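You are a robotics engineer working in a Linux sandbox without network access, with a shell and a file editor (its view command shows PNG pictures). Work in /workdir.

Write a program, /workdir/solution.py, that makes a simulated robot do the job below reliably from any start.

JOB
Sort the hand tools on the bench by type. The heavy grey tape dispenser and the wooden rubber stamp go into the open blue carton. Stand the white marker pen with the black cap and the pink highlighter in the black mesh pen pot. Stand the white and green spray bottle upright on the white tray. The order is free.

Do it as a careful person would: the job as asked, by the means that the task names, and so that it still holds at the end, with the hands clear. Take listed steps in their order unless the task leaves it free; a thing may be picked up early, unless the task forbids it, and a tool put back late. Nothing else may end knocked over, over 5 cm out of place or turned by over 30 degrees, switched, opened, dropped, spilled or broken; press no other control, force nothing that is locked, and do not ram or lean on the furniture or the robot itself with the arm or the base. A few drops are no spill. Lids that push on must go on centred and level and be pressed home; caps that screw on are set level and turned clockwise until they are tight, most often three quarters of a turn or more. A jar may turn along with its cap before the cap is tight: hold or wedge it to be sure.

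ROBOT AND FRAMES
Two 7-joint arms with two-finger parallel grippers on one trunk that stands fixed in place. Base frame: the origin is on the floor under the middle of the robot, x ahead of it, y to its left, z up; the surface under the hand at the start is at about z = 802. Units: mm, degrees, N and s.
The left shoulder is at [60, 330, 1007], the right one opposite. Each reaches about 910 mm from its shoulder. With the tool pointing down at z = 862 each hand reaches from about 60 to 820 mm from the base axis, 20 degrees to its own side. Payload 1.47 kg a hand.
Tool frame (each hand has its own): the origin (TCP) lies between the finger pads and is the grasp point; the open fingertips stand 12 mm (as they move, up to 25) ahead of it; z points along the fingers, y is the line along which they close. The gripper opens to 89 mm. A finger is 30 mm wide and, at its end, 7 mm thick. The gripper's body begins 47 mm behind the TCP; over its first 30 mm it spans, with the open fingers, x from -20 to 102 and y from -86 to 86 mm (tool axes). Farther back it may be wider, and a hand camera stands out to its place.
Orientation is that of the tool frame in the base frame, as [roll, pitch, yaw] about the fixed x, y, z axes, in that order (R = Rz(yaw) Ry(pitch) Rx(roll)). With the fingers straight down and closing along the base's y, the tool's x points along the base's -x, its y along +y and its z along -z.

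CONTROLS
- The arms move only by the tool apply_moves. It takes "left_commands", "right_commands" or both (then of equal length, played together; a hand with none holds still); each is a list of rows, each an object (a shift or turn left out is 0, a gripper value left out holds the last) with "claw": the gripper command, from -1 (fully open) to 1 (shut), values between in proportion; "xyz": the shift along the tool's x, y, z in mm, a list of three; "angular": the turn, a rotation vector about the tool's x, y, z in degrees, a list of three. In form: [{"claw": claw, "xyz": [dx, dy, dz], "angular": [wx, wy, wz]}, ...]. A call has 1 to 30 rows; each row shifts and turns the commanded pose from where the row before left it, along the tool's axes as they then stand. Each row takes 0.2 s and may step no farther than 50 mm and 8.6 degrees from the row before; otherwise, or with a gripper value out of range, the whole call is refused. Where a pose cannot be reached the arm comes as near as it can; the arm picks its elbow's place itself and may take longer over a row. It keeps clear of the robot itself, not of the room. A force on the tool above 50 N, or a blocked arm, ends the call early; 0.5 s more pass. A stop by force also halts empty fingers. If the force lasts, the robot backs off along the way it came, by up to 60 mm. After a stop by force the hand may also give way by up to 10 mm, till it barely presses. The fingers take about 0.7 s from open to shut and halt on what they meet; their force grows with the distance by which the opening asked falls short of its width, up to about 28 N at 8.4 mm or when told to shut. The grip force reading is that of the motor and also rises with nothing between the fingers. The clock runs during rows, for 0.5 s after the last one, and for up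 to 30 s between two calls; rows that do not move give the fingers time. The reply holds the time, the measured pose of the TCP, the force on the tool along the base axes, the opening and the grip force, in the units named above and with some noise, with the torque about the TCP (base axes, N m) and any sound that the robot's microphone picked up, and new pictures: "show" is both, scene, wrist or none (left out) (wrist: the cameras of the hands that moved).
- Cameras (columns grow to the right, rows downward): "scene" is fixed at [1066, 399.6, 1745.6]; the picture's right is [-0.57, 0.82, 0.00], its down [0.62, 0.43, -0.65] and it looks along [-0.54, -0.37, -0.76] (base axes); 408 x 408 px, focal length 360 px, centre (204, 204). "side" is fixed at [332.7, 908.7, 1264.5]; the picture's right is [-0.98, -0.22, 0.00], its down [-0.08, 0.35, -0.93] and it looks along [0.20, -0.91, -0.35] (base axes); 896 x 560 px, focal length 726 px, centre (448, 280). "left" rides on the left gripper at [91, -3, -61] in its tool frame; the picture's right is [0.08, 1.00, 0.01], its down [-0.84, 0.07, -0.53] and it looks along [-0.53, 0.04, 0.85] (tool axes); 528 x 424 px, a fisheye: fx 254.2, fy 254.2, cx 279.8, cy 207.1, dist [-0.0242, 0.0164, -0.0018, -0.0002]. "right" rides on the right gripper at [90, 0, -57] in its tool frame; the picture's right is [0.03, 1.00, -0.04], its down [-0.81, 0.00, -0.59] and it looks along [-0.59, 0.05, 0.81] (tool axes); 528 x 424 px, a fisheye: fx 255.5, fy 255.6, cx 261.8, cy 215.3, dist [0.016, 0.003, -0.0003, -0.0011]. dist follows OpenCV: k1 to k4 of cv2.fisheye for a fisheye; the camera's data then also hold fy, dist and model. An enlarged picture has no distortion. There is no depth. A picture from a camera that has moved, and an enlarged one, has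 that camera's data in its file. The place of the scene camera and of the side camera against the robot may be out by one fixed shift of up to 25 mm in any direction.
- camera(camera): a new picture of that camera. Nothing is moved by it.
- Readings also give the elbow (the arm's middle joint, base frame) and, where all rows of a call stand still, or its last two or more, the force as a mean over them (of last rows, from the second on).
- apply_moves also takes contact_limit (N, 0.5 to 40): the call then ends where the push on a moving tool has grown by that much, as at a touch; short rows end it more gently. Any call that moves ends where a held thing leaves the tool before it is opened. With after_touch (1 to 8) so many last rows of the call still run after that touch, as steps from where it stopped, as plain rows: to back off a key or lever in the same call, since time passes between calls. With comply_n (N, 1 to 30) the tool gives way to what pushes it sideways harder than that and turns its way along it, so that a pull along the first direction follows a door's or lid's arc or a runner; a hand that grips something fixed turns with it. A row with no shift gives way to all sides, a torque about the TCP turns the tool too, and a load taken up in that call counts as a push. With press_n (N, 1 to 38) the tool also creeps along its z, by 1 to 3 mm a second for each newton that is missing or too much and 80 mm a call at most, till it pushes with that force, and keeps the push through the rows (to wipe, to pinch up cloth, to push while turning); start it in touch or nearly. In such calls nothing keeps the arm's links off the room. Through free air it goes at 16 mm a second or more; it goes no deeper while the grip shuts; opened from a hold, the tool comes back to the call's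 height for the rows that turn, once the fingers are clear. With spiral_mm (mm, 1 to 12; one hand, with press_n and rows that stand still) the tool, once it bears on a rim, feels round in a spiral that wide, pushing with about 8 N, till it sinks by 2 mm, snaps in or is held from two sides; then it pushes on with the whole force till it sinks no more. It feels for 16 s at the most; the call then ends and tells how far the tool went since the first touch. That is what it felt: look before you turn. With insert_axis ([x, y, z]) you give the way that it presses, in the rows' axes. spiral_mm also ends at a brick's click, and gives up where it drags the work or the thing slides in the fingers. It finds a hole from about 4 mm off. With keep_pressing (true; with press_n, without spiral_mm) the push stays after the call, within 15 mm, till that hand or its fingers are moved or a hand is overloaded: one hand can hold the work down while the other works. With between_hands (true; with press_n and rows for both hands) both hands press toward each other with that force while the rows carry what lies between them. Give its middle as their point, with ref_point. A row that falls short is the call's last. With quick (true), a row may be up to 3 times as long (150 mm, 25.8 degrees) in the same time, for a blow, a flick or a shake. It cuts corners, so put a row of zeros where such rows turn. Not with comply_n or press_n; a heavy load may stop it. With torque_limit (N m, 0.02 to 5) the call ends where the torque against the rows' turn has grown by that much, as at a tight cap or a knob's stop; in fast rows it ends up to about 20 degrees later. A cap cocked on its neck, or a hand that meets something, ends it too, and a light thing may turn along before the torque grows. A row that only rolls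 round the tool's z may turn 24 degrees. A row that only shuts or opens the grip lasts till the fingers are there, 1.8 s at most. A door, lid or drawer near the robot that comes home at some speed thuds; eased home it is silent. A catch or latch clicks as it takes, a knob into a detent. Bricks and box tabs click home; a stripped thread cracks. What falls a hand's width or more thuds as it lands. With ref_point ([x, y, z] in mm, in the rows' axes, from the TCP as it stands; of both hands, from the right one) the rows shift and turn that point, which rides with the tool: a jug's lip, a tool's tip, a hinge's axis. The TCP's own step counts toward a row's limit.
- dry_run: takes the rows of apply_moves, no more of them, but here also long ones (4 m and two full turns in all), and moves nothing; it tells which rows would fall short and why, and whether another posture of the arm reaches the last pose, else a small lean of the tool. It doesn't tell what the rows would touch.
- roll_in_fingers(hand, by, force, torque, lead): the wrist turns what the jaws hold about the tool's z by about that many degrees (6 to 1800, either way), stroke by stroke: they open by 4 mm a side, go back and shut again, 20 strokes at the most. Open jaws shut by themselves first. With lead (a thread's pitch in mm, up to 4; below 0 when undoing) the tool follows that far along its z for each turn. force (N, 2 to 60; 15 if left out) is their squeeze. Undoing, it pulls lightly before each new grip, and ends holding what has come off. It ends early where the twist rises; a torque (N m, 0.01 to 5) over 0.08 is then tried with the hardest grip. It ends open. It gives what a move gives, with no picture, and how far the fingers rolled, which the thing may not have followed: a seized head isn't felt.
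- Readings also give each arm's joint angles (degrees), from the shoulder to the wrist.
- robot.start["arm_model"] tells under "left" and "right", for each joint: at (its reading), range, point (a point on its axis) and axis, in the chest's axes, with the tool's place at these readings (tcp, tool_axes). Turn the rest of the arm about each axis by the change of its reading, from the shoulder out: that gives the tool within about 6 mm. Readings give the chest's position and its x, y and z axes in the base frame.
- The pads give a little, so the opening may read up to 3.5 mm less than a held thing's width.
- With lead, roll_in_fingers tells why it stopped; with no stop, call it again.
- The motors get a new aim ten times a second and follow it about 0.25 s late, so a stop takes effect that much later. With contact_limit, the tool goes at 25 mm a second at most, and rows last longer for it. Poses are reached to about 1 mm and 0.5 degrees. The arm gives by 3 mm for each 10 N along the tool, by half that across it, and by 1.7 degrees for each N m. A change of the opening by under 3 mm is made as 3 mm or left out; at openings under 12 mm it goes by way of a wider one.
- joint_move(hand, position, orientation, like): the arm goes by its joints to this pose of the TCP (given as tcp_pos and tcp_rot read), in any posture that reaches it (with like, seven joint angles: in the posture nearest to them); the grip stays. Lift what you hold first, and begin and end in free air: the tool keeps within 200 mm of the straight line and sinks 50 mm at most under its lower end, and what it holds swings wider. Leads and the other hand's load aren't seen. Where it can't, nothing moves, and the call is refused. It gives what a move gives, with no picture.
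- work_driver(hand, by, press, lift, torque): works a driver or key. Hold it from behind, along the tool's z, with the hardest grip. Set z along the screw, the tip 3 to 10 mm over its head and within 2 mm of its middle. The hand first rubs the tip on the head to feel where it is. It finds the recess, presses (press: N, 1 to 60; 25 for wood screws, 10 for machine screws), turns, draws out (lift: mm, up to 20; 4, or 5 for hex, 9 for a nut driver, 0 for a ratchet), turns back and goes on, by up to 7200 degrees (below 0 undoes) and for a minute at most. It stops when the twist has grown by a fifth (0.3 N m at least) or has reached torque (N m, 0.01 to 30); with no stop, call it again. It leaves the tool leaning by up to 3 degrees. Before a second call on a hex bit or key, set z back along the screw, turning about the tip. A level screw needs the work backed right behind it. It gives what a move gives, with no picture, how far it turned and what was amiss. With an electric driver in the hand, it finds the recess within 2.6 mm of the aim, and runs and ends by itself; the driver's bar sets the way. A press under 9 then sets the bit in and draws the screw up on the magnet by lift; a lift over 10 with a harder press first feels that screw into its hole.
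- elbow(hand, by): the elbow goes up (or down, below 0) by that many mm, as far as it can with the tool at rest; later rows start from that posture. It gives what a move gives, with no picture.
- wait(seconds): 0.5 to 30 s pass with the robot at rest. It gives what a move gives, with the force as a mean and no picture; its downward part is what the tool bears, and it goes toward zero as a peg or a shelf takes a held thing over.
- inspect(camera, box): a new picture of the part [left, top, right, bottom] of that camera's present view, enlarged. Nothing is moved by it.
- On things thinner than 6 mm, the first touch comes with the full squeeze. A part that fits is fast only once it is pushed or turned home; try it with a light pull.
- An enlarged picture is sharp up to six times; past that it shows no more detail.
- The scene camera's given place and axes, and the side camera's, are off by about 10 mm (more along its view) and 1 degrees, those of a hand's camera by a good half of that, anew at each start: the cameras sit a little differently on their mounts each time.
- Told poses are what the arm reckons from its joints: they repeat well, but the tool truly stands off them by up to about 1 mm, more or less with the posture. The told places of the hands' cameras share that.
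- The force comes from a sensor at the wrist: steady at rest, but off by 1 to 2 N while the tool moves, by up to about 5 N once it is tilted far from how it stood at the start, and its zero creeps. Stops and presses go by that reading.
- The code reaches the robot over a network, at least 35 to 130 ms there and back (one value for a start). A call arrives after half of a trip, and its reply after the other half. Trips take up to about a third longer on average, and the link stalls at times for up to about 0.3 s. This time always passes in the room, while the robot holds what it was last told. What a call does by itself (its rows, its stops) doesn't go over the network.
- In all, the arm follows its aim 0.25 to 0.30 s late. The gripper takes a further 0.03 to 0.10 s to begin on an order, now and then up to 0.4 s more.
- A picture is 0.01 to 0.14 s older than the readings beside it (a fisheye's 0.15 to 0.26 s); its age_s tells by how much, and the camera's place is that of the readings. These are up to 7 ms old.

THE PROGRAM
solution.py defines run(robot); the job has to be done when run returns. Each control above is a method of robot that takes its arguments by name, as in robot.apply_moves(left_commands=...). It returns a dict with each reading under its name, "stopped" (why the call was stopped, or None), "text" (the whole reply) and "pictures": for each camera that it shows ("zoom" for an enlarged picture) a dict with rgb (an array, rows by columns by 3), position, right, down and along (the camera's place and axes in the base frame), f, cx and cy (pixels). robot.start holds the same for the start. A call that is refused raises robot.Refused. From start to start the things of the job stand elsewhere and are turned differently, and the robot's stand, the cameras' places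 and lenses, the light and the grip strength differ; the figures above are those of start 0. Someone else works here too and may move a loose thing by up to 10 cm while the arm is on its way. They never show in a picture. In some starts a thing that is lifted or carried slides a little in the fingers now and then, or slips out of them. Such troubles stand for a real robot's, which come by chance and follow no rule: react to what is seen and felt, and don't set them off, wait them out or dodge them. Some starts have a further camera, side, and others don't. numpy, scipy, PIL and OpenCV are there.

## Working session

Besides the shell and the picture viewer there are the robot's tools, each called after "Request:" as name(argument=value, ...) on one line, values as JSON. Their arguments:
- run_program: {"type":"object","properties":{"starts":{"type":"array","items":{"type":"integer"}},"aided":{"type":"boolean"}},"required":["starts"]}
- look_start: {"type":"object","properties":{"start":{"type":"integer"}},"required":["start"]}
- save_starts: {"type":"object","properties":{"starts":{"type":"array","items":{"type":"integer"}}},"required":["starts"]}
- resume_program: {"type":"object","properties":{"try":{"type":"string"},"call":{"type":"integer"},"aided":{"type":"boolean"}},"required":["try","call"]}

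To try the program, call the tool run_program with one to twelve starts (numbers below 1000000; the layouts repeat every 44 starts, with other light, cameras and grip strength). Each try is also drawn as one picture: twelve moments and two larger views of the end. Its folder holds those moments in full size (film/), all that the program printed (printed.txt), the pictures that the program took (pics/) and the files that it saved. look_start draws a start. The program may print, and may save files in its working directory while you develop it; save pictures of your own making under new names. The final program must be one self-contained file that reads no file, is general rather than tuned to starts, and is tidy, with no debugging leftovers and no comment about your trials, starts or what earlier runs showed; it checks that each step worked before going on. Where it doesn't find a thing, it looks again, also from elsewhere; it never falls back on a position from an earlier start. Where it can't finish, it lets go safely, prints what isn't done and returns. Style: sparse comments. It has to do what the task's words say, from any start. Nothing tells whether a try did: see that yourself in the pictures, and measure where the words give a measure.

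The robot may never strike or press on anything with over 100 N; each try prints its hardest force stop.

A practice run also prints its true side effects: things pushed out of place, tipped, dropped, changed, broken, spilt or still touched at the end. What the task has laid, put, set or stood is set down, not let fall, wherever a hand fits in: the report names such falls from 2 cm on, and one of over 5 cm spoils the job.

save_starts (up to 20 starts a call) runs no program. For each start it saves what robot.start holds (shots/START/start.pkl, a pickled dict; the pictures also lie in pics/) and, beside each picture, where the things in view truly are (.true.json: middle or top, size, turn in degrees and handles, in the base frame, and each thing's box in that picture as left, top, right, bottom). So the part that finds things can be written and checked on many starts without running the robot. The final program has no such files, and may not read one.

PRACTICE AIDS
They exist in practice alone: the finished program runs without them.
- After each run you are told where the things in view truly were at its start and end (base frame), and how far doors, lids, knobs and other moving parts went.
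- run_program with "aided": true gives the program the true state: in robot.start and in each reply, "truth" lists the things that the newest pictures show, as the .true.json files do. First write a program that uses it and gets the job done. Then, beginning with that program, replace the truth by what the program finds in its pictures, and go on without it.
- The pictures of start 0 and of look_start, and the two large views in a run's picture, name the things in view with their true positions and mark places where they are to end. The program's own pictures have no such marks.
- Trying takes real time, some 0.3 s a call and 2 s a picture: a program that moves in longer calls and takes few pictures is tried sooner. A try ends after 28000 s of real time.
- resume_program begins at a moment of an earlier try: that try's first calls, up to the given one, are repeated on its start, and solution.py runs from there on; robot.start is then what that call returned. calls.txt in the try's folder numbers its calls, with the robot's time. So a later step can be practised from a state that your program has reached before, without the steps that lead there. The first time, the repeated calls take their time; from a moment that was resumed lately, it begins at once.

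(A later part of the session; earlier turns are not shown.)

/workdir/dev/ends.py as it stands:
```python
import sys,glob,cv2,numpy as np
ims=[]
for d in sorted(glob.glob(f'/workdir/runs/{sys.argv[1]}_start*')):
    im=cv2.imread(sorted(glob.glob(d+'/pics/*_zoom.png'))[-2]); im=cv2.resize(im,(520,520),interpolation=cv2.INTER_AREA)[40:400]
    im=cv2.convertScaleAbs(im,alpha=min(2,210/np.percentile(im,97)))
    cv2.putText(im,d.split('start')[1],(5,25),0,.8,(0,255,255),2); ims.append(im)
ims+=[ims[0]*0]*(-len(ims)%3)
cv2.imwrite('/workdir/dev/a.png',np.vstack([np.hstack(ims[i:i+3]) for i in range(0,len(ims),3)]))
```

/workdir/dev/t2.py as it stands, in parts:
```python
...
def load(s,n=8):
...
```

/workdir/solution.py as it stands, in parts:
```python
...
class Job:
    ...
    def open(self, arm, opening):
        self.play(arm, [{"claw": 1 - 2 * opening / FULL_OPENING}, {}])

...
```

View /workdir/dev/a.png

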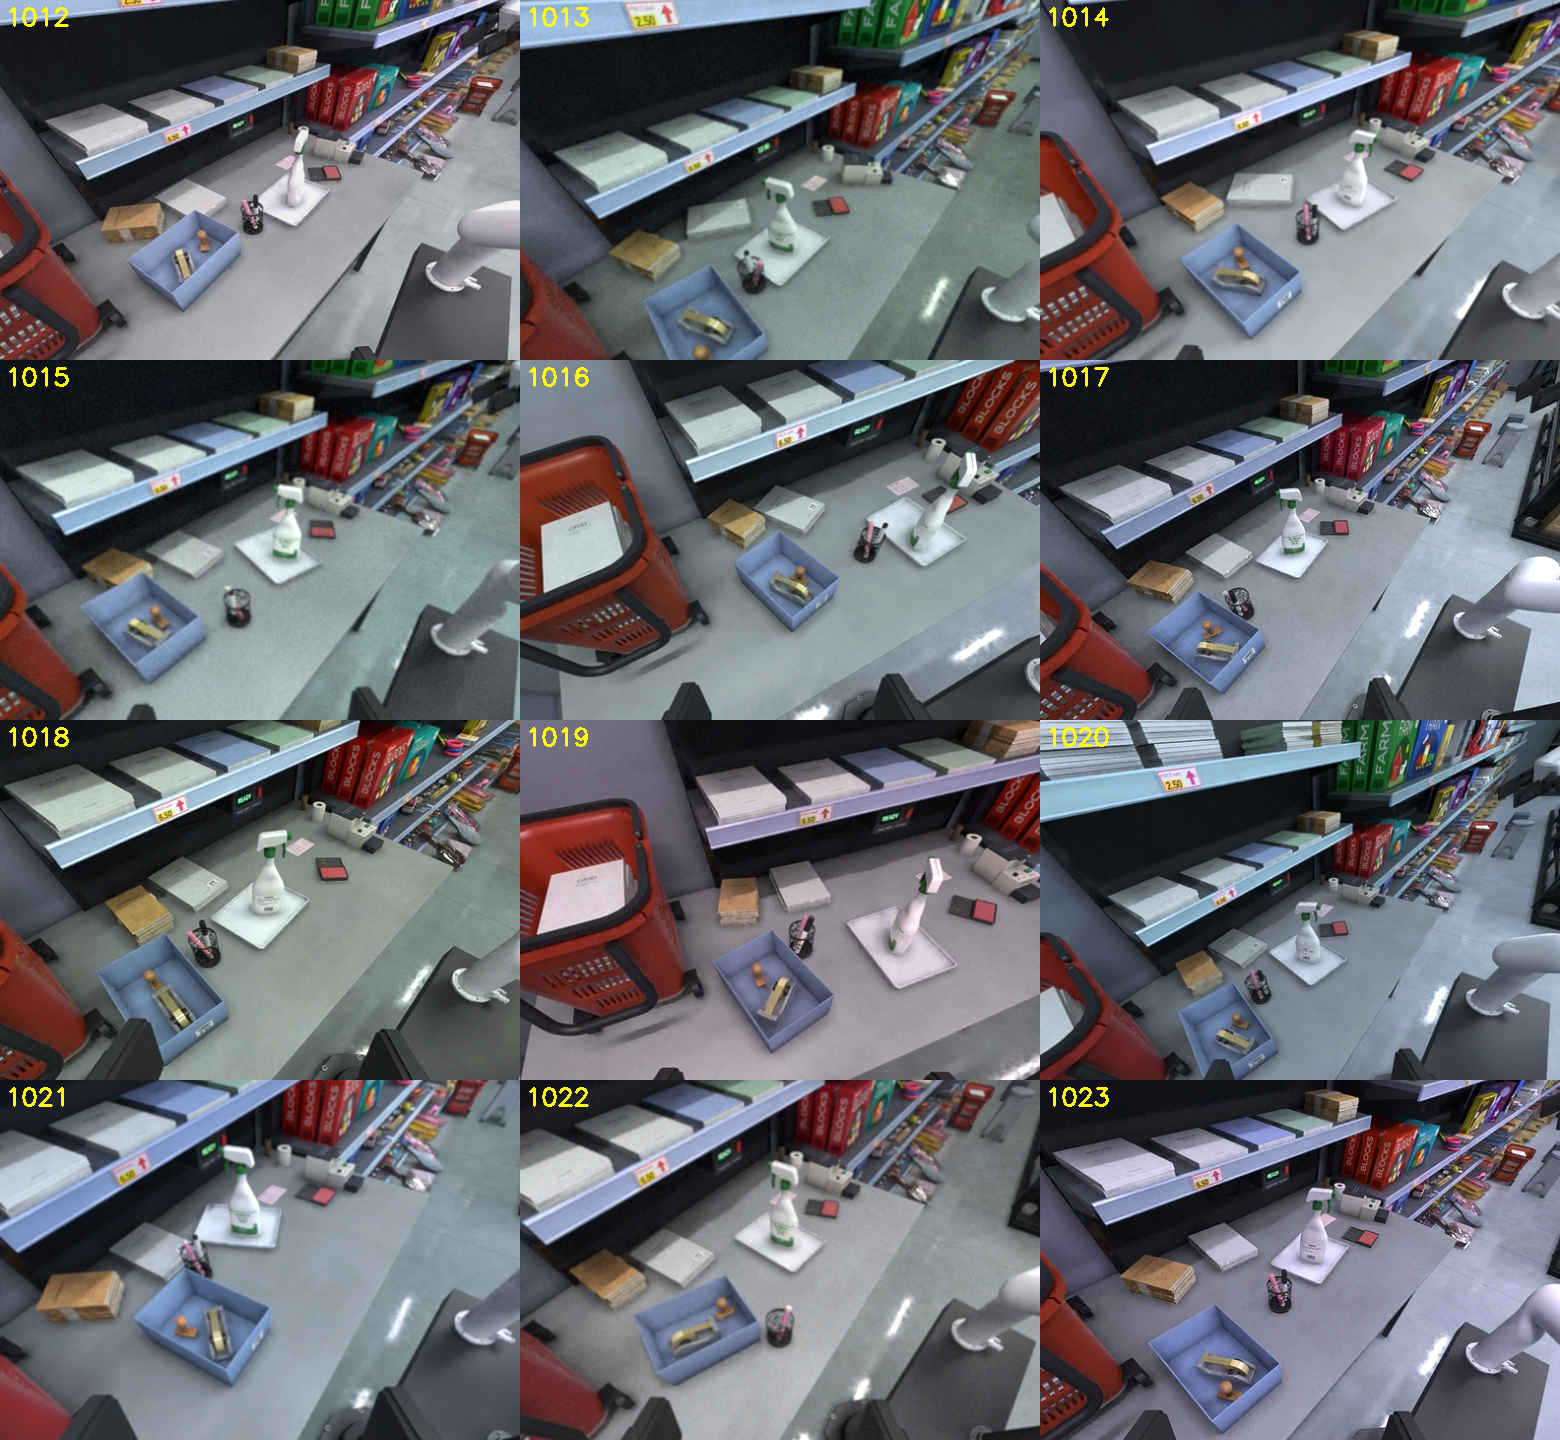

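View /workdir/dev/b.png

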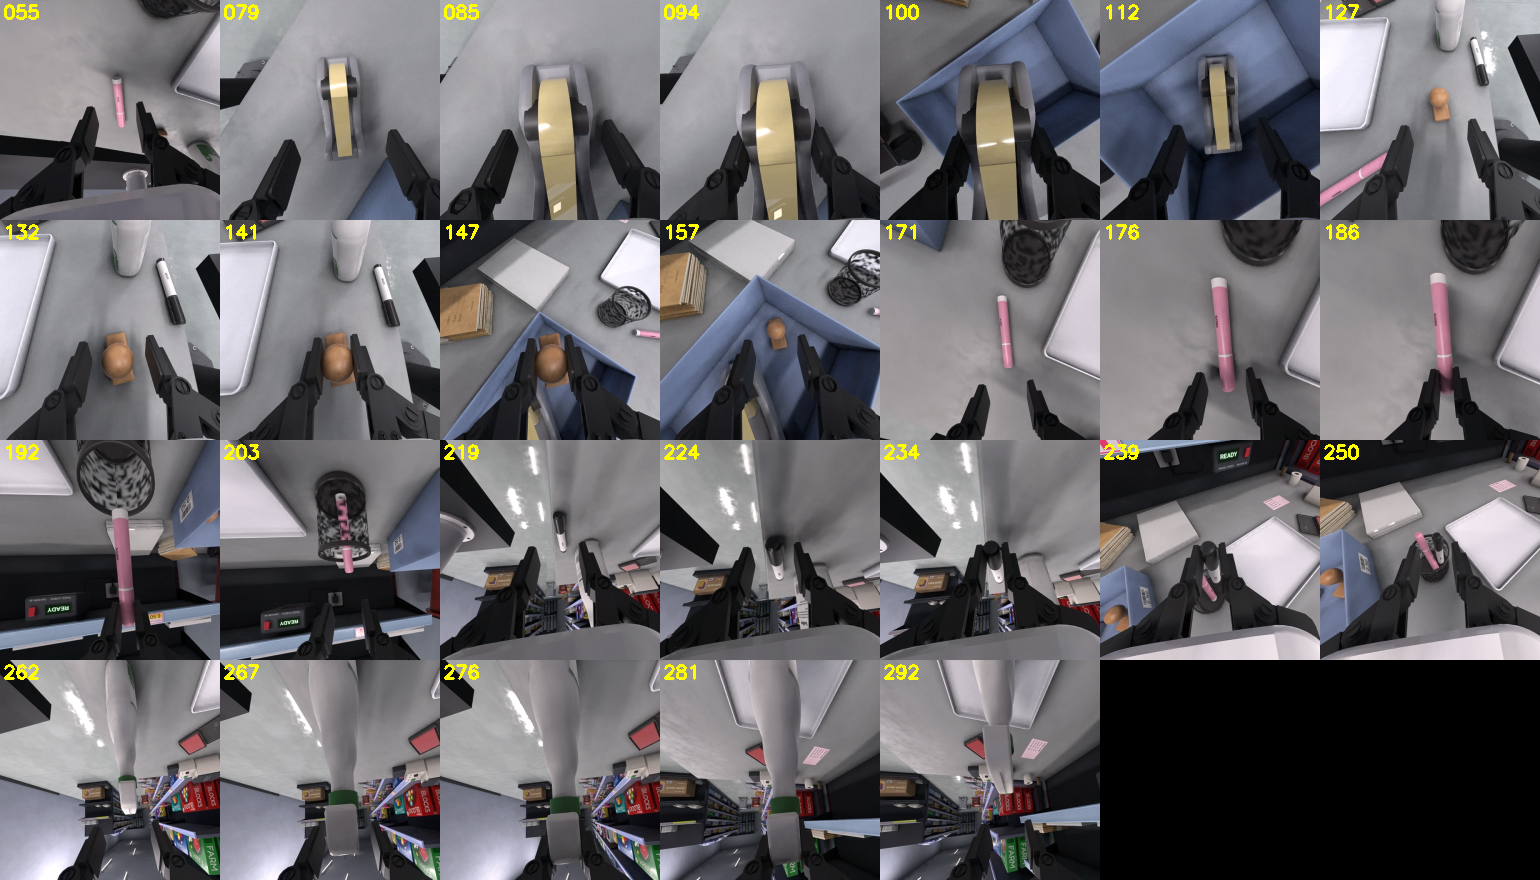

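Request:
run_program(starts=[1024,1025,1026,1027,1028,1029,1030,1031,1032,1033,1037,1043])

```text
start 1024: the program ran to its end; ended at 368 s after 246 calls; force stops 0; side effects: none; picture: runs/027_start1024/film.png
truly, at the start (base frame, mm): tape dispenser middle [476.0, 253.0, 829.0], turned -142.0 degrees; display carton middle [736.0, 283.0, 848.0], turned -110.0 degrees; rubber stamp middle [593.0, -6.0, 832.0], turned -100.0 degrees; spray bottle middle [526.0, -494.0, 928.0], turned -79.0 degrees; weighing tray top [742.0, -330.0, 796.0], turned 103.0 degrees; marker pen middle [485.0, -123.0, 802.0], turned 103.0 degrees; pen pot middle [864.0, -27.0, 842.0], turned -78.0 degrees; highlighter middle [658.0, -92.0, 801.0], turned 11.0 degrees; spray bottle trigger middle [518.0, -459.0, 1018.0], turned to -0.0 degrees (shut 0.0, open 20.0)
truly, at the end (base frame, mm): tape dispenser middle [694.0, 297.0, 833.0], turned -169.0 degrees; display carton middle [736.0, 283.0, 848.0], turned -110.0 degrees; rubber stamp middle [819.0, 254.0, 836.0], turned -93.0 degrees; spray bottle middle [727.0, -335.0, 932.0], turned 0.0 degrees; weighing tray top [742.0, -330.0, 796.0], turned 103.0 degrees; marker pen middle [863.0, -46.0, 864.0], turned -41.0 degrees; pen pot middle [865.0, -27.0, 842.0], turned -78.0 degrees; highlighter middle [876.0, -28.0, 856.0], turned -3.0 degrees
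truly, parts that move: spray bottle trigger turns from 0 (shut) to 20 (open) degrees: -0 at the start, -0 to -0 on the way, -0 at the end; scanner power switch turns from -9 (shut) to 9 (open) degrees: 9 at the start, 9 to 9 on the way, 9 at the end; white ruled notebook cover turns from 0 (shut) to 180 (open) degrees: -0 at the start, -0 to -0 on the way, -0 at the end; blue grid notebook cover turns from 0 (shut) to 180 (open) degrees: -0 at the start, -0 to -0 on the way, -0 at the end; bench basket front left wheel turns from 0 (shut) to 360 (open) degrees: 0 at the start, 0 to 0 on the way, 0 at the end; bench basket pull handle turns from 0 (shut) to 140 (open) degrees: -0 at the start, -0 to -0 on the way, -0 at the end; bench basket front handle turns from 0 (shut) to 92 (open) degrees: -0 at the start, -0 to -0 on the way, -0 at the end; printer power switch slides from 0 (shut) to 16 (open) mm: 0 at the start, 0 to 0 on the way, 0 at the end

start 1025: the program ran to its end; ended at 380 s after 259 calls; force stops 0; side effects: none; picture: runs/027_start1025/film.png
truly, at the start (base frame, mm): tape dispenser middle [528.0, 440.0, 839.0], turned 154.0 degrees; display carton middle [772.0, 308.0, 858.0], turned -101.0 degrees; rubber stamp middle [485.0, 23.0, 842.0], turned 28.0 degrees; spray bottle middle [582.0, -260.0, 938.0], turned -59.0 degrees; weighing tray top [820.0, -174.0, 806.0], turned -102.0 degrees; marker pen middle [629.0, -91.0, 812.0], turned -109.0 degrees; pen pot middle [728.0, 150.0, 852.0], turned -77.0 degrees; highlighter middle [524.0, 216.0, 812.0], turned -16.0 degrees; spray bottle trigger middle [563.0, -228.0, 1028.0], turned to -0.0 degrees (shut 0.0, open 20.0)
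truly, at the end (base frame, mm): tape dispenser middle [728.0, 317.0, 843.0], turned -57.0 degrees; display carton middle [771.0, 308.0, 858.0], turned -101.0 degrees; rubber stamp middle [834.0, 311.0, 846.0], turned 108.0 degrees; spray bottle middle [806.0, -181.0, 942.0], turned 16.0 degrees; weighing tray top [820.0, -174.0, 806.0], turned -102.0 degrees; marker pen middle [736.0, 131.0, 875.0], turned 6.0 degrees; pen pot middle [729.0, 151.0, 852.0], turned -77.0 degrees; highlighter middle [740.0, 157.0, 866.0], turned -150.0 degrees
truly, parts that move: spray bottle trigger turns from 0 (shut) to 20 (open) degrees: -0 at the start, -0 to -0 on the way, -0 at the end; bench basket front left wheel turns from 0 (shut) to 360 (open) degrees: 0 at the start, 0 to 0 on the way, 0 at the end; white ruled notebook cover turns from 0 (shut) to 180 (open) degrees: -0 at the start, -0 to -0 on the way, -0 at the end; bench basket pull handle turns from 0 (shut) to 140 (open) degrees: -0 at the start, -0 to -0 on the way, -0 at the end; bench basket front handle turns from 0 (shut) to 92 (open) degrees: -0 at the start, -0 to -0 on the way, -0 at the end; scanner power switch turns from -9 (shut) to 9 (open) degrees: 9 at the start, 9 to 9 on the way, 9 at the end; blue grid notebook cover turns from 0 (shut) to 180 (open) degrees: -0 at the start, -0 to -0 on the way, -0 at the end

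start 1026: the program ran to its end; ended at 396 s after 259 calls; force stops 0; side effects: none; picture: runs/027_start1026/film.png
truly, at the start (base frame, mm): tape dispenser middle [598.0, 337.0, 831.0], turned 168.0 degrees; display carton middle [821.0, 179.0, 850.0], turned -10.0 degrees; rubber stamp middle [535.0, 19.0, 834.0], turned -62.0 degrees; spray bottle middle [456.0, -530.0, 930.0], turned 71.0 degrees; weighing tray top [828.0, -332.0, 798.0], turned 81.0 degrees; marker pen middle [447.0, -201.0, 804.0], turned 129.0 degrees; pen pot middle [830.0, -79.0, 844.0], turned 137.0 degrees; highlighter middle [596.0, -81.0, 804.0], turned -21.0 degrees; bench basket pull handle middle [769.0, 612.0, 1021.0], turned to -0.0 degrees (shut 0.0, open 140.0)
truly, at the end (base frame, mm): tape dispenser middle [808.0, 121.0, 835.0], turned 169.0 degrees; display carton middle [821.0, 179.0, 850.0], turned -10.0 degrees; rubber stamp middle [839.0, 193.0, 838.0], turned -41.0 degrees; spray bottle middle [829.0, -332.0, 934.0], turned 4.0 degrees; weighing tray top [828.0, -332.0, 798.0], turned 81.0 degrees; marker pen middle [830.0, -55.0, 867.0], turned -29.0 degrees; pen pot middle [831.0, -79.0, 844.0], turned 137.0 degrees; highlighter middle [843.0, -81.0, 858.0], turned 165.0 degrees
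truly, parts that move: bench basket pull handle turns from 0 (shut) to 140 (open) degrees: -0 at the start, -0 to -0 on the way, -0 at the end; spray bottle trigger turns from 0 (shut) to 20 (open) degrees: -0 at the start, -0 to -0 on the way, -0 at the end; white ruled notebook cover turns from 0 (shut) to 180 (open) degrees: -0 at the start, -0 to -0 on the way, -0 at the end; scanner power switch turns from -9 (shut) to 9 (open) degrees: 9 at the start, 9 to 9 on the way, 9 at the end; blue grid notebook cover turns from 0 (shut) to 180 (open) degrees: -0 at the start, -0 to -0 on the way, -0 at the end; printer power switch slides from 0 (shut) to 16 (open) mm: 0 at the start, 0 to 0 on the way, 0 at the end; print key slides from 0 (shut) to 3 (open) mm: -0 at the start, -0 to -0 on the way, -0 at the end; green plain notebook cover turns from 0 (shut) to 180 (open) degrees: -0 at the start, -0 to -0 on the way, -0 at the end

start 1027: the program ran to its end; ended at 405 s after 280 calls; force stops 0; side effects: none; picture: runs/027_start1027/film.png
truly, at the start (base frame, mm): tape dispenser middle [440.0, 448.0, 830.0], turned -39.0 degrees; display carton middle [755.0, 289.0, 849.0], turned -125.0 degrees; rubber stamp middle [395.0, 133.0, 833.0], turned -111.0 degrees; spray bottle middle [428.0, -362.0, 929.0], turned 72.0 degrees; weighing tray top [710.0, -221.0, 797.0], turned -165.0 degrees; marker pen middle [570.0, 52.0, 803.0], turned -102.0 degrees; pen pot middle [679.0, 82.0, 843.0], turned -168.0 degrees; highlighter middle [463.0, 23.0, 802.0], turned -105.0 degrees; spray bottle trigger middle [417.0, -397.0, 1019.0], turned to -0.0 degrees (shut 0.0, open 20.0)
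truly, at the end (base frame, mm): tape dispenser middle [755.0, 288.0, 834.0], turned -35.0 degrees; display carton middle [755.0, 289.0, 849.0], turned -125.0 degrees; rubber stamp middle [671.0, 275.0, 837.0], turned -49.0 degrees; spray bottle middle [689.0, -205.0, 933.0], turned 121.0 degrees; weighing tray top [710.0, -221.0, 797.0], turned -165.0 degrees; marker pen middle [690.0, 64.0, 865.0], turned 19.0 degrees; pen pot middle [680.0, 82.0, 843.0], turned -168.0 degrees; highlighter middle [689.0, 89.0, 856.0], turned -150.0 degrees
truly, parts that move: spray bottle trigger turns from 0 (shut) to 20 (open) degrees: -0 at the start, -0 to -0 on the way, -0 at the end; bench basket pull handle turns from 0 (shut) to 140 (open) degrees: -0 at the start, -0 to -0 on the way, -0 at the end; bench basket front left wheel turns from 0 (shut) to 360 (open) degrees: 0 at the start, 0 to 0 on the way, 0 at the end; bench basket rear left wheel turns from 0 (shut) to 360 (open) degrees: 0 at the start, 0 to 0 on the way, 0 at the end; white ruled notebook cover turns from 0 (shut) to 180 (open) degrees: -0 at the start, -0 to -0 on the way, -0 at the end; bench basket front handle turns from 0 (shut) to 92 (open) degrees: -0 at the start, -0 to -0 on the way, -0 at the end; scanner power switch turns from -9 (shut) to 9 (open) degrees: 9 at the start, 9 to 9 on the way, 9 at the end; blue grid notebook cover turns from 0 (shut) to 180 (open) degrees: -0 at the start, -0 to -0 on the way, -0 at the end
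Trying again: the spray bottle did not come to rest where it should
Trying again: the spray bottle did not come to rest where it should

start 1028: the program ran to its end; ended at 467 s after 280 calls; force stops 0; side effects: none; picture: runs/027_start1028/film.png
truly, at the start (base frame, mm): tape dispenser middle [433.0, 409.0, 845.0], turned -88.0 degrees; display carton middle [655.0, 413.0, 864.0], turned -99.0 degrees; rubber stamp middle [484.0, 96.0, 848.0], turned -7.0 degrees; spray bottle middle [548.0, -259.0, 944.0], turned 150.0 degrees; weighing tray top [785.0, 11.0, 812.0], turned -179.0 degrees; marker pen middle [458.0, 13.0, 818.0], turned 158.0 degrees; pen pot middle [814.0, 197.0, 858.0], turned 100.0 degrees; highlighter middle [566.0, -116.0, 817.0], turned 41.0 degrees; spray bottle trigger middle [580.0, -277.0, 1034.0], turned to -0.0 degrees (shut 0.0, open 20.0)
truly, at the end (base frame, mm): tape dispenser middle [611.0, 435.0, 849.0], turned 36.0 degrees; display carton middle [655.0, 413.0, 864.0], turned -99.0 degrees; rubber stamp middle [700.0, 407.0, 852.0], turned 67.0 degrees; spray bottle middle [789.0, 11.0, 948.0], turned -150.0 degrees; weighing tray top [785.0, 11.0, 812.0], turned -179.0 degrees; marker pen middle [825.0, 216.0, 880.0], turned -18.0 degrees; pen pot middle [815.0, 197.0, 858.0], turned 100.0 degrees; highlighter middle [826.0, 192.0, 872.0], turned 157.0 degrees
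truly, parts that move: spray bottle trigger turns from 0 (shut) to 20 (open) degrees: -0 at the start, -0 to -0 on the way, -0 at the end; white ruled notebook cover turns from 0 (shut) to 180 (open) degrees: -0 at the start, -0 to -0 on the way, -0 at the end; bench basket front left wheel turns from 0 (shut) to 360 (open) degrees: 0 at the start, 0 to 0 on the way, 0 at the end; scanner power switch turns from -9 (shut) to 9 (open) degrees: 9 at the start, 9 to 9 on the way, 9 at the end; blue grid notebook cover turns from 0 (shut) to 180 (open) degrees: -0 at the start, -0 to -0 on the way, -0 at the end; bench basket pull handle turns from 0 (shut) to 140 (open) degrees: -0 at the start, -0 to -0 on the way, -0 at the end; bench basket front handle turns from 0 (shut) to 92 (open) degrees: -0 at the start, -0 to -0 on the way, -0 at the end
Setback: the tape dispenser slipped out of the fingers

start 1029: the program ran to its end; ended at 445 s after 268 calls; force stops 0; side effects: none; picture: runs/027_start1029/film.png
truly, at the start (base frame, mm): tape dispenser middle [562.0, 477.0, 845.0], turned 166.0 degrees; display carton middle [763.0, 298.0, 864.0], turned -90.0 degrees; rubber stamp middle [535.0, 19.0, 848.0], turned 21.0 degrees; spray bottle middle [571.0, -193.0, 944.0], turned -18.0 degrees; weighing tray top [832.0, -123.0, 812.0], turned -87.0 degrees; marker pen middle [600.0, -81.0, 818.0], turned -3.0 degrees; pen pot middle [681.0, 125.0, 858.0], turned 46.0 degrees; highlighter middle [423.0, 1.0, 817.0], turned 95.0 degrees; spray bottle trigger middle [536.0, -182.0, 1034.0], turned to -0.0 degrees (shut 0.0, open 20.0)
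truly, at the end (base frame, mm): tape dispenser middle [720.0, 282.0, 849.0], turned 150.0 degrees; display carton middle [764.0, 298.0, 864.0], turned -90.0 degrees; rubber stamp middle [764.0, 327.0, 852.0], turned 148.0 degrees; spray bottle middle [806.0, -141.0, 948.0], turned 5.0 degrees; weighing tray top [832.0, -123.0, 812.0], turned -87.0 degrees; marker pen middle [689.0, 105.0, 879.0], turned -2.0 degrees; pen pot middle [682.0, 125.0, 858.0], turned 46.0 degrees; highlighter middle [694.0, 123.0, 872.0], turned -17.0 degrees
truly, parts that move: spray bottle trigger turns from 0 (shut) to 20 (open) degrees: -0 at the start, -0 to -0 on the way, -0 at the end; bench basket front left wheel turns from 0 (shut) to 360 (open) degrees: 0 at the start, 0 to 0 on the way, 0 at the end; bench basket pull handle turns from 0 (shut) to 140 (open) degrees: -0 at the start, -0 to -0 on the way, -0 at the end; bench basket front handle turns from 0 (shut) to 92 (open) degrees: -0 at the start, -0 to -0 on the way, -0 at the end; bench basket front right wheel turns from 0 (shut) to 360 (open) degrees: 0 at the start, 0 to 0 on the way, 0 at the end; white ruled notebook cover turns from 0 (shut) to 180 (open) degrees: -0 at the start, -0 to -0 on the way, -0 at the end; scanner power switch turns from -9 (shut) to 9 (open) degrees: 9 at the start, 9 to 9 on the way, 9 at the end; blue grid notebook cover turns from 0 (shut) to 180 (open) degrees: -0 at the start, -0 to -0 on the way, -0 at the end
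Setback: the marker pen is not where the hand went for it

start 1030: the program ran to its end; ended at 362 s after 250 calls; force stops 0; side effects: none; picture: runs/027_start1030/film.png
truly, at the start (base frame, mm): tape dispenser middle [464.0, 345.0, 826.0], turned 73.0 degrees; display carton middle [690.0, 157.0, 845.0], turned -3.0 degrees; rubber stamp middle [475.0, -67.0, 829.0], turned -147.0 degrees; spray bottle middle [534.0, -481.0, 925.0], turned 155.0 degrees; weighing tray top [823.0, -353.0, 793.0], turned 13.0 degrees; marker pen middle [407.0, -214.0, 799.0], turned -123.0 degrees; pen pot middle [704.0, -57.0, 839.0], turned 105.0 degrees; highlighter middle [553.0, -184.0, 799.0], turned -109.0 degrees; spray bottle trigger middle [567.0, -497.0, 1016.0], turned to -0.0 degrees (shut 0.0, open 20.0)
truly, at the end (base frame, mm): tape dispenser middle [705.0, 184.0, 830.0], turned 57.0 degrees; display carton middle [690.0, 157.0, 845.0], turned -3.0 degrees; rubber stamp middle [647.0, 205.0, 833.0], turned -122.0 degrees; spray bottle middle [809.0, -362.0, 929.0], turned 133.0 degrees; weighing tray top [823.0, -353.0, 793.0], turned 13.0 degrees; marker pen middle [710.0, -72.0, 862.0], turned 14.0 degrees; pen pot middle [704.0, -56.0, 839.0], turned 105.0 degrees; highlighter middle [709.0, -45.0, 853.0], turned -129.0 degrees
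truly, parts that move: spray bottle trigger turns from 0 (shut) to 20 (open) degrees: -0 at the start, -0 to -0 on the way, -0 at the end; bench basket front left wheel turns from 0 (shut) to 360 (open) degrees: 0 at the start, 0 to 0 on the way, 0 at the end; bench basket pull handle turns from 0 (shut) to 140 (open) degrees: -0 at the start, -0 to -0 on the way, -0 at the end; bench basket front handle turns from 0 (shut) to 92 (open) degrees: -0 at the start, -0 to -0 on the way, -0 at the end; scanner power switch turns from -9 (shut) to 9 (open) degrees: 9 at the start, 9 to 9 on the way, 9 at the end; white ruled notebook cover turns from 0 (shut) to 180 (open) degrees: -0 at the start, -0 to -0 on the way, -0 at the end; printer power switch slides from 0 (shut) to 16 (open) mm: 0 at the start, 0 to 0 on the way, 0 at the end; blue grid notebook cover turns from 0 (shut) to 180 (open) degrees: -0 at the start, -0 to -0 on the way, -0 at the end

start 1031: the program ran to its end; ended at 441 s after 286 calls; force stops 0; side effects: none; picture: runs/027_start1031/film.png
truly, at the start (base frame, mm): tape dispenser middle [587.0, 546.0, 836.0], turned 137.0 degrees; display carton middle [711.0, 313.0, 855.0], turned 103.0 degrees; rubber stamp middle [414.0, 253.0, 839.0], turned 57.0 degrees; spray bottle middle [531.0, -252.0, 935.0], turned -83.0 degrees; weighing tray top [852.0, -187.0, 803.0], turned 179.0 degrees; marker pen middle [523.0, 94.0, 809.0], turned 171.0 degrees; pen pot middle [716.0, 65.0, 849.0], turned 165.0 degrees; highlighter middle [584.0, -3.0, 809.0], turned -177.0 degrees; spray bottle trigger middle [527.0, -215.0, 1025.0], turned to -0.0 degrees (shut 0.0, open 20.0)
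truly, at the end (base frame, mm): tape dispenser middle [640.0, 295.0, 840.0], turned 104.0 degrees; display carton middle [711.0, 313.0, 855.0], turned 103.0 degrees; rubber stamp middle [718.0, 283.0, 843.0], turned 102.0 degrees; spray bottle middle [856.0, -182.0, 939.0], turned -167.0 degrees; weighing tray top [852.0, -187.0, 803.0], turned 179.0 degrees; marker pen middle [717.0, 86.0, 872.0], turned -16.0 degrees; pen pot middle [717.0, 65.0, 849.0], turned 165.0 degrees; highlighter middle [727.0, 66.0, 863.0], turned 180.0 degrees
truly, parts that move: spray bottle trigger turns from 0 (shut) to 20 (open) degrees: -0 at the start, -0 to -0 on the way, -0 at the end; scanner power switch turns from -9 (shut) to 9 (open) degrees: 9 at the start, 9 to 9 on the way, 9 at the end; white ruled notebook cover turns from 0 (shut) to 180 (open) degrees: -0 at the start, -0 to -0 on the way, -0 at the end; blue grid notebook cover turns from 0 (shut) to 180 (open) degrees: -0 at the start, -0 to -0 on the way, -0 at the end; green plain notebook cover turns from 0 (shut) to 180 (open) degrees: -0 at the start, -0 to -0 on the way, -0 at the end; bench basket front left wheel turns from 0 (shut) to 360 (open) degrees: 0 at the start, 0 to 0 on the way, 0 at the end; bench basket pull handle turns from 0 (shut) to 140 (open) degrees: -0 at the start, -0 to -0 on the way, -0 at the end; bench basket front handle turns from 0 (shut) to 92 (open) degrees: -0 at the start, -0 to -0 on the way, -0 at the end
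Setback: the marker pen slipped out of the fingers

start 1032: the program ran to its end; ended at 423 s after 279 calls; force stops 0; side effects: none; picture: runs/027_start1032/film.png
truly, at the start (base frame, mm): tape dispenser middle [417.0, 363.0, 837.0], turned 101.0 degrees; display carton middle [752.0, 171.0, 856.0], turned -89.0 degrees; rubber stamp middle [446.0, 232.0, 840.0], turned -4.0 degrees; spray bottle middle [409.0, -239.0, 936.0], turned 117.0 degrees; weighing tray top [682.0, -313.0, 804.0], turned 75.0 degrees; marker pen middle [424.0, -19.0, 810.0], turned 18.0 degrees; pen pot middle [645.0, -60.0, 850.0], turned -43.0 degrees; highlighter middle [522.0, -171.0, 810.0], turned 92.0 degrees; spray bottle trigger middle [425.0, -271.0, 1026.0], turned to -0.0 degrees (shut 0.0, open 20.0)
truly, at the end (base frame, mm): tape dispenser middle [780.0, 172.0, 841.0], turned 1.0 degrees; display carton middle [752.0, 171.0, 856.0], turned -89.0 degrees; rubber stamp middle [661.0, 184.0, 844.0], turned 63.0 degrees; spray bottle middle [667.0, -311.0, 940.0], turned -166.0 degrees; weighing tray top [682.0, -313.0, 804.0], turned 75.0 degrees; marker pen middle [651.0, -53.0, 867.0], turned 0.0 degrees; pen pot middle [646.0, -60.0, 850.0], turned -43.0 degrees; highlighter middle [662.0, -67.0, 866.0], turned -22.0 degrees
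truly, parts that move: spray bottle trigger turns from 0 (shut) to 20 (open) degrees: -0 at the start, -0 to -0 on the way, -0 at the end; bench basket pull handle turns from 0 (shut) to 140 (open) degrees: -0 at the start, -0 to -0 on the way, -0 at the end; scanner power switch turns from -9 (shut) to 9 (open) degrees: 9 at the start, 9 to 9 on the way, 9 at the end; bench basket front left wheel turns from 0 (shut) to 360 (open) degrees: 0 at the start, 0 to 0 on the way, 0 at the end; bench basket front handle turns from 0 (shut) to 92 (open) degrees: -0 at the start, -0 to -0 on the way, -0 at the end; bench basket rear left wheel turns from 0 (shut) to 360 (open) degrees: 0 at the start, 0 to 0 on the way, 0 at the end; blue grid notebook cover turns from 0 (shut) to 180 (open) degrees: -0 at the start, -0 to -0 on the way, -0 at the end; white ruled notebook cover turns from 0 (shut) to 180 (open) degrees: -0 at the start, -0 to -0 on the way, -0 at the end
Setback: the highlighter slipped out of the fingers
Setback: the spray bottle slipped out of the fingers

start 1033: the program ran to its end; ended at 378 s after 248 calls; force stops 0; side effects: none; picture: runs/027_start1033/film.png
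truly, at the start (base frame, mm): tape dispenser middle [577.0, 50.0, 835.0], turned -167.0 degrees; display carton middle [682.0, 304.0, 854.0], turned 81.0 degrees; rubber stamp middle [367.0, -9.0, 838.0], turned 134.0 degrees; spray bottle middle [445.0, -398.0, 933.0], turned 108.0 degrees; weighing tray top [845.0, -239.0, 802.0], turned 96.0 degrees; marker pen middle [501.0, -94.0, 808.0], turned 67.0 degrees; pen pot middle [762.0, 28.0, 848.0], turned -173.0 degrees; highlighter middle [522.0, -207.0, 807.0], turned -18.0 degrees; spray bottle trigger middle [457.0, -433.0, 1024.0], turned to -0.0 degrees (shut 0.0, open 20.0)
truly, at the end (base frame, mm): tape dispenser middle [668.0, 294.0, 839.0], turned -160.0 degrees; display carton middle [681.0, 303.0, 854.0], turned 81.0 degrees; rubber stamp middle [764.0, 245.0, 842.0], turned 126.0 degrees; spray bottle middle [832.0, -238.0, 937.0], turned -174.0 degrees; weighing tray top [845.0, -239.0, 802.0], turned 96.0 degrees; marker pen middle [761.0, 49.0, 870.0], turned 98.0 degrees; pen pot middle [762.0, 28.0, 848.0], turned -173.0 degrees; highlighter middle [775.0, 27.0, 862.0], turned 1.0 degrees
truly, parts that move: spray bottle trigger turns from 0 (shut) to 20 (open) degrees: -0 at the start, -0 to -0 on the way, -0 at the end; bench basket pull handle turns from 0 (shut) to 140 (open) degrees: -0 at the start, -0 to -0 on the way, -0 at the end; bench basket front handle turns from 0 (shut) to 92 (open) degrees: -0 at the start, -0 to -0 on the way, -0 at the end; bench basket front left wheel turns from 0 (shut) to 360 (open) degrees: 0 at the start, 0 to 0 on the way, 0 at the end; scanner power switch turns from -9 (shut) to 9 (open) degrees: 9 at the start, 9 to 9 on the way, 9 at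 the end; white ruled notebook cover turns from 0 (shut) to 180 (open) degrees: -0 at the start, -0 to -0 on the way, -0 at the end; bench basket rear left wheel turns from 0 (shut) to 360 (open) degrees: 0 at the start, 0 to 0 on the way, 0 at the end; blue grid notebook cover turns from 0 (shut) to 180 (open) degrees: -0 at the start, -0 to -0 on the way, -0 at the end

start 1037: the program ran to its end; ended at 392 s after 249 calls; force stops 0; side effects: none; picture: runs/027_start1037/film.png
truly, at the start (base frame, mm): tape dispenser middle [472.0, 330.0, 844.0], turned -84.0 degrees; display carton middle [663.0, 307.0, 863.0], turned -84.0 degrees; rubber stamp middle [445.0, 41.0, 847.0], turned 109.0 degrees; spray bottle middle [485.0, -264.0, 943.0], turned -31.0 degrees; weighing tray top [998.0, -234.0, 811.0], turned 11.0 degrees; marker pen middle [516.0, 67.0, 817.0], turned -75.0 degrees; pen pot middle [711.0, 55.0, 857.0], turned 46.0 degrees; highlighter middle [745.0, -231.0, 816.0], turned 77.0 degrees; spray bottle trigger middle [453.0, -246.0, 1033.0], turned to -0.0 degrees (shut 0.0, open 20.0)
truly, at the end (base frame, mm): tape dispenser middle [639.0, 231.0, 848.0], turned -22.0 degrees; display carton middle [672.0, 218.0, 863.0], turned -83.0 degrees; rubber stamp middle [636.0, 154.0, 851.0], turned -7.0 degrees; spray bottle middle [934.0, -234.0, 947.0], turned -107.0 degrees; weighing tray top [998.0, -234.0, 811.0], turned 11.0 degrees; marker pen middle [712.0, 31.0, 879.0], turned 17.0 degrees; pen pot middle [712.0, 55.0, 857.0], turned 46.0 degrees; highlighter middle [724.0, 52.0, 871.0], turned 165.0 degrees
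truly, parts that move: spray bottle trigger turns from 0 (shut) to 20 (open) degrees: -0 at the start, -0 to -0 on the way, -0 at the end; scanner power switch turns from -9 (shut) to 9 (open) degrees: 9 at the start, 9 to 9 on the way, 9 at the end; printer power switch slides from 0 (shut) to 16 (open) mm: 0 at the start, 0 to 0 on the way, 0 at the end; print key slides from 0 (shut) to 3 (open) mm: -0 at the start, -0 to -0 on the way, -0 at the end; bench basket front left wheel turns from 0 (shut) to 360 (open) degrees: 0 at the start, 0 to 0 on the way, 0 at the end; bench basket pull handle turns from 0 (shut) to 140 (open) degrees: -0 at the start, -0 to -0 on the way, -0 at the end; bench basket front handle turns from 0 (shut) to 92 (open) degrees: -0 at the start, -0 to -0 on the way, -0 at the end; blue grid notebook cover turns from 0 (shut) to 180 (open) degrees: -0 at the start, -0 to -0 on the way, -0 at the end

start 1043: the program ran to its end; ended at 386 s after 251 calls; force stops 0; side effects: none; picture: runs/027_start1043/film.png
truly, at the start (base frame, mm): tape dispenser middle [400.0, 455.0, 826.0], turned 91.0 degrees; display carton middle [722.0, 233.0, 845.0], turned 119.0 degrees; rubber stamp middle [481.0, 57.0, 829.0], turned 179.0 degrees; spray bottle middle [554.0, -247.0, 925.0], turned -98.0 degrees; weighing tray top [765.0, -297.0, 793.0], turned -89.0 degrees; marker pen middle [527.0, -87.0, 799.0], turned -66.0 degrees; pen pot middle [794.0, 3.0, 839.0], turned 1.0 degrees; highlighter middle [665.0, -77.0, 799.0], turned -58.0 degrees; spray bottle trigger middle [559.0, -211.0, 1015.0], turned to -0.0 degrees (shut 0.0, open 20.0)
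truly, at the end (base frame, mm): tape dispenser middle [734.0, 239.0, 830.0], turned 15.0 degrees; display carton middle [722.0, 233.0, 845.0], turned 119.0 degrees; rubber stamp middle [715.0, 158.0, 833.0], turned -150.0 degrees; spray bottle middle [770.0, -296.0, 929.0], turned -179.0 degrees; weighing tray top [765.0, -297.0, 793.0], turned -89.0 degrees; marker pen middle [794.0, -20.0, 862.0], turned -34.0 degrees; pen pot middle [794.0, 3.0, 839.0], turned 1.0 degrees; highlighter middle [806.0, 3.0, 853.0], turned -177.0 degrees
truly, parts that move: spray bottle trigger turns from 0 (shut) to 20 (open) degrees: -0 at the start, -0 to -0 on the way, -0 at the end; white ruled notebook cover turns from 0 (shut) to 180 (open) degrees: -0 at the start, -0 to -0 on the way, -0 at the end; scanner power switch turns from -9 (shut) to 9 (open) degrees: 9 at the start, 9 to 9 on the way, 9 at the end; bench basket pull handle turns from 0 (shut) to 140 (open) degrees: -0 at the start, -0 to -0 on the way, -0 at the end; bench basket front left wheel turns from 0 (shut) to 360 (open) degrees: 0 at the start, 0 to 0 on the way, 0 at the end; blue grid notebook cover turns from 0 (shut) to 180 (open) degrees: -0 at the start, -0 to -0 on the way, -0 at the end; green plain notebook cover turns from 0 (shut) to 180 (open) degrees: -0 at the start, -0 to -0 on the way, -0 at the end
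```

```bash
cd /workdir; python dev/ends.py 027; python - <<'EOF'
import glob,cv2,numpy as np,json
a=cv2.imread('/workdir/dev/a.png'); cv2.imwrite('/workdir/dev/a.png',cv2.resize(a,None,fx=.8,fy=.8,interpolation=cv2.INTER_AREA))
def tile(f,l):
    im=cv2.resize(cv2.imread(f),(250,250),interpolation=cv2.INTER_AREA); cv2.putText(im,l,(3,18),0,.55,(0,255,255),2); return im
r1=[tile(f,'1037 '+f.split('_')[-1][:-4]) for f in sorted(glob.glob('runs/027_start1037/film/*'))]
fs=[f for f in sorted(glob.glob('runs/027_start1027/pics/*_zoom.png'))][-18:-4]
fs=[f for f in fs if json.load(open(f[:-3]+'json'))['position'][1]>100][-6:]
r2=[tile(f,'1027 '+f.split('/')[-1][:3]) for f in fs]
cv2.imwrite('dev/b.png',np.vstack([np.hstack(r1[:6]),np.hstack(r1[6:]),np.hstack(r2)]))
EOF
cat runs/02[567]_start*/printed.txt | cut -c1-70 | sort | uniq -c; grep -l slipped runs/02[567]_start*/printed.txt | wc -l; for d in runs/02[567]_start*; do cmp -s $d/solution.py solution.py || echo differs $d; done
```

```text
      8 Setback: the highlighter slipped out of the fingers
      1 Setback: the marker pen is not where the hand went for it
      4 Setback: the marker pen slipped out of the fingers
      1 Setback: the right hand did not get there (stopped in row 7 (right han
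      2 Setback: the spray bottle slipped out of the fingers
      3 Setback: the tape dispenser slipped out of the fingers
      2 Trying again: the spray bottle did not come to rest where it should
11
```

View /workdir/dev/a.png

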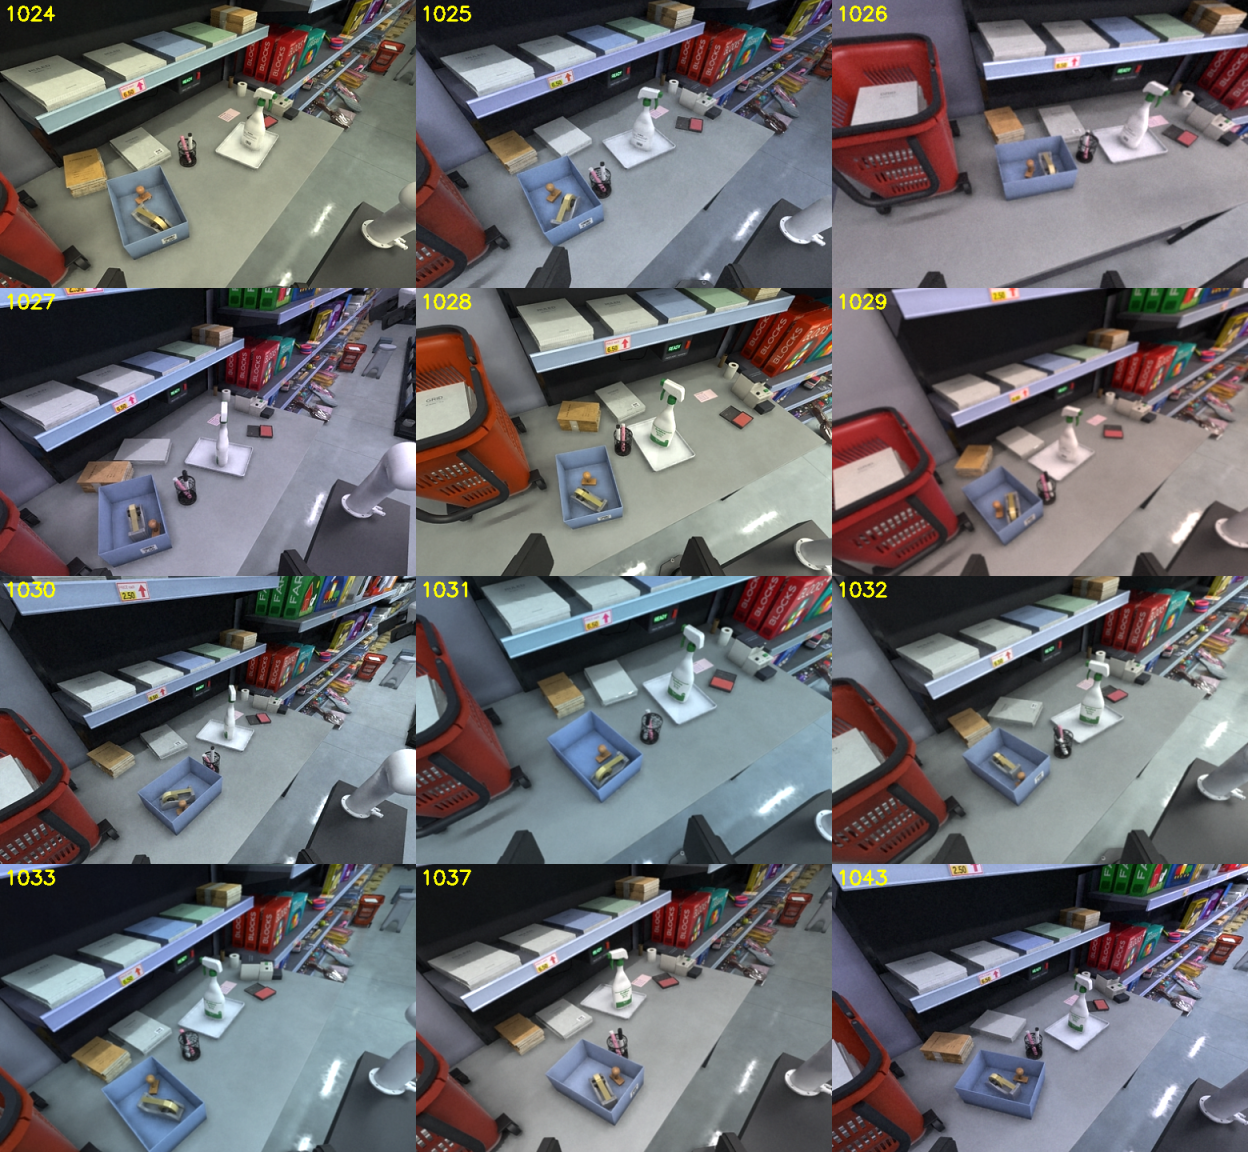

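View /workdir/dev/b.png

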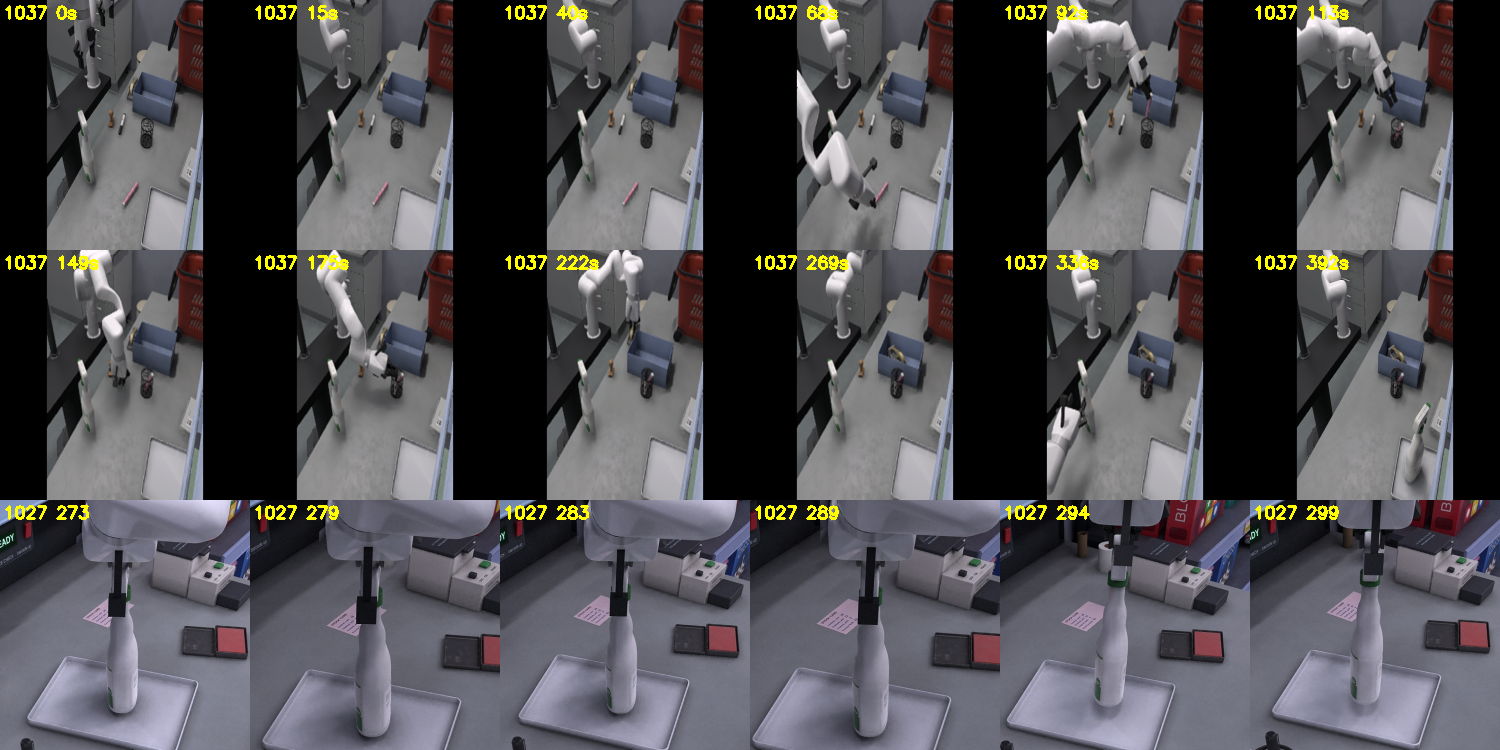

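```bash
cd /workdir && cmp solution.py dev/final_v1.py && echo same && python3 -m py_compile solution.py && wc -l solution.py && grep -n "open(\|truth\|imwrite\|pickle" solution.py | head
```

```text
same
1651 solution.py
1353:    def open(self, arm, opening):
1377:            self.open(arm, FULL_OPENING)
1468:            self.open(arm, pick.opening)
1494:        self.open(arm, 0)
1552:            self.open(arm, arm.opening + 11)
1555:            self.open(arm, release_opening(arm.opening))
```

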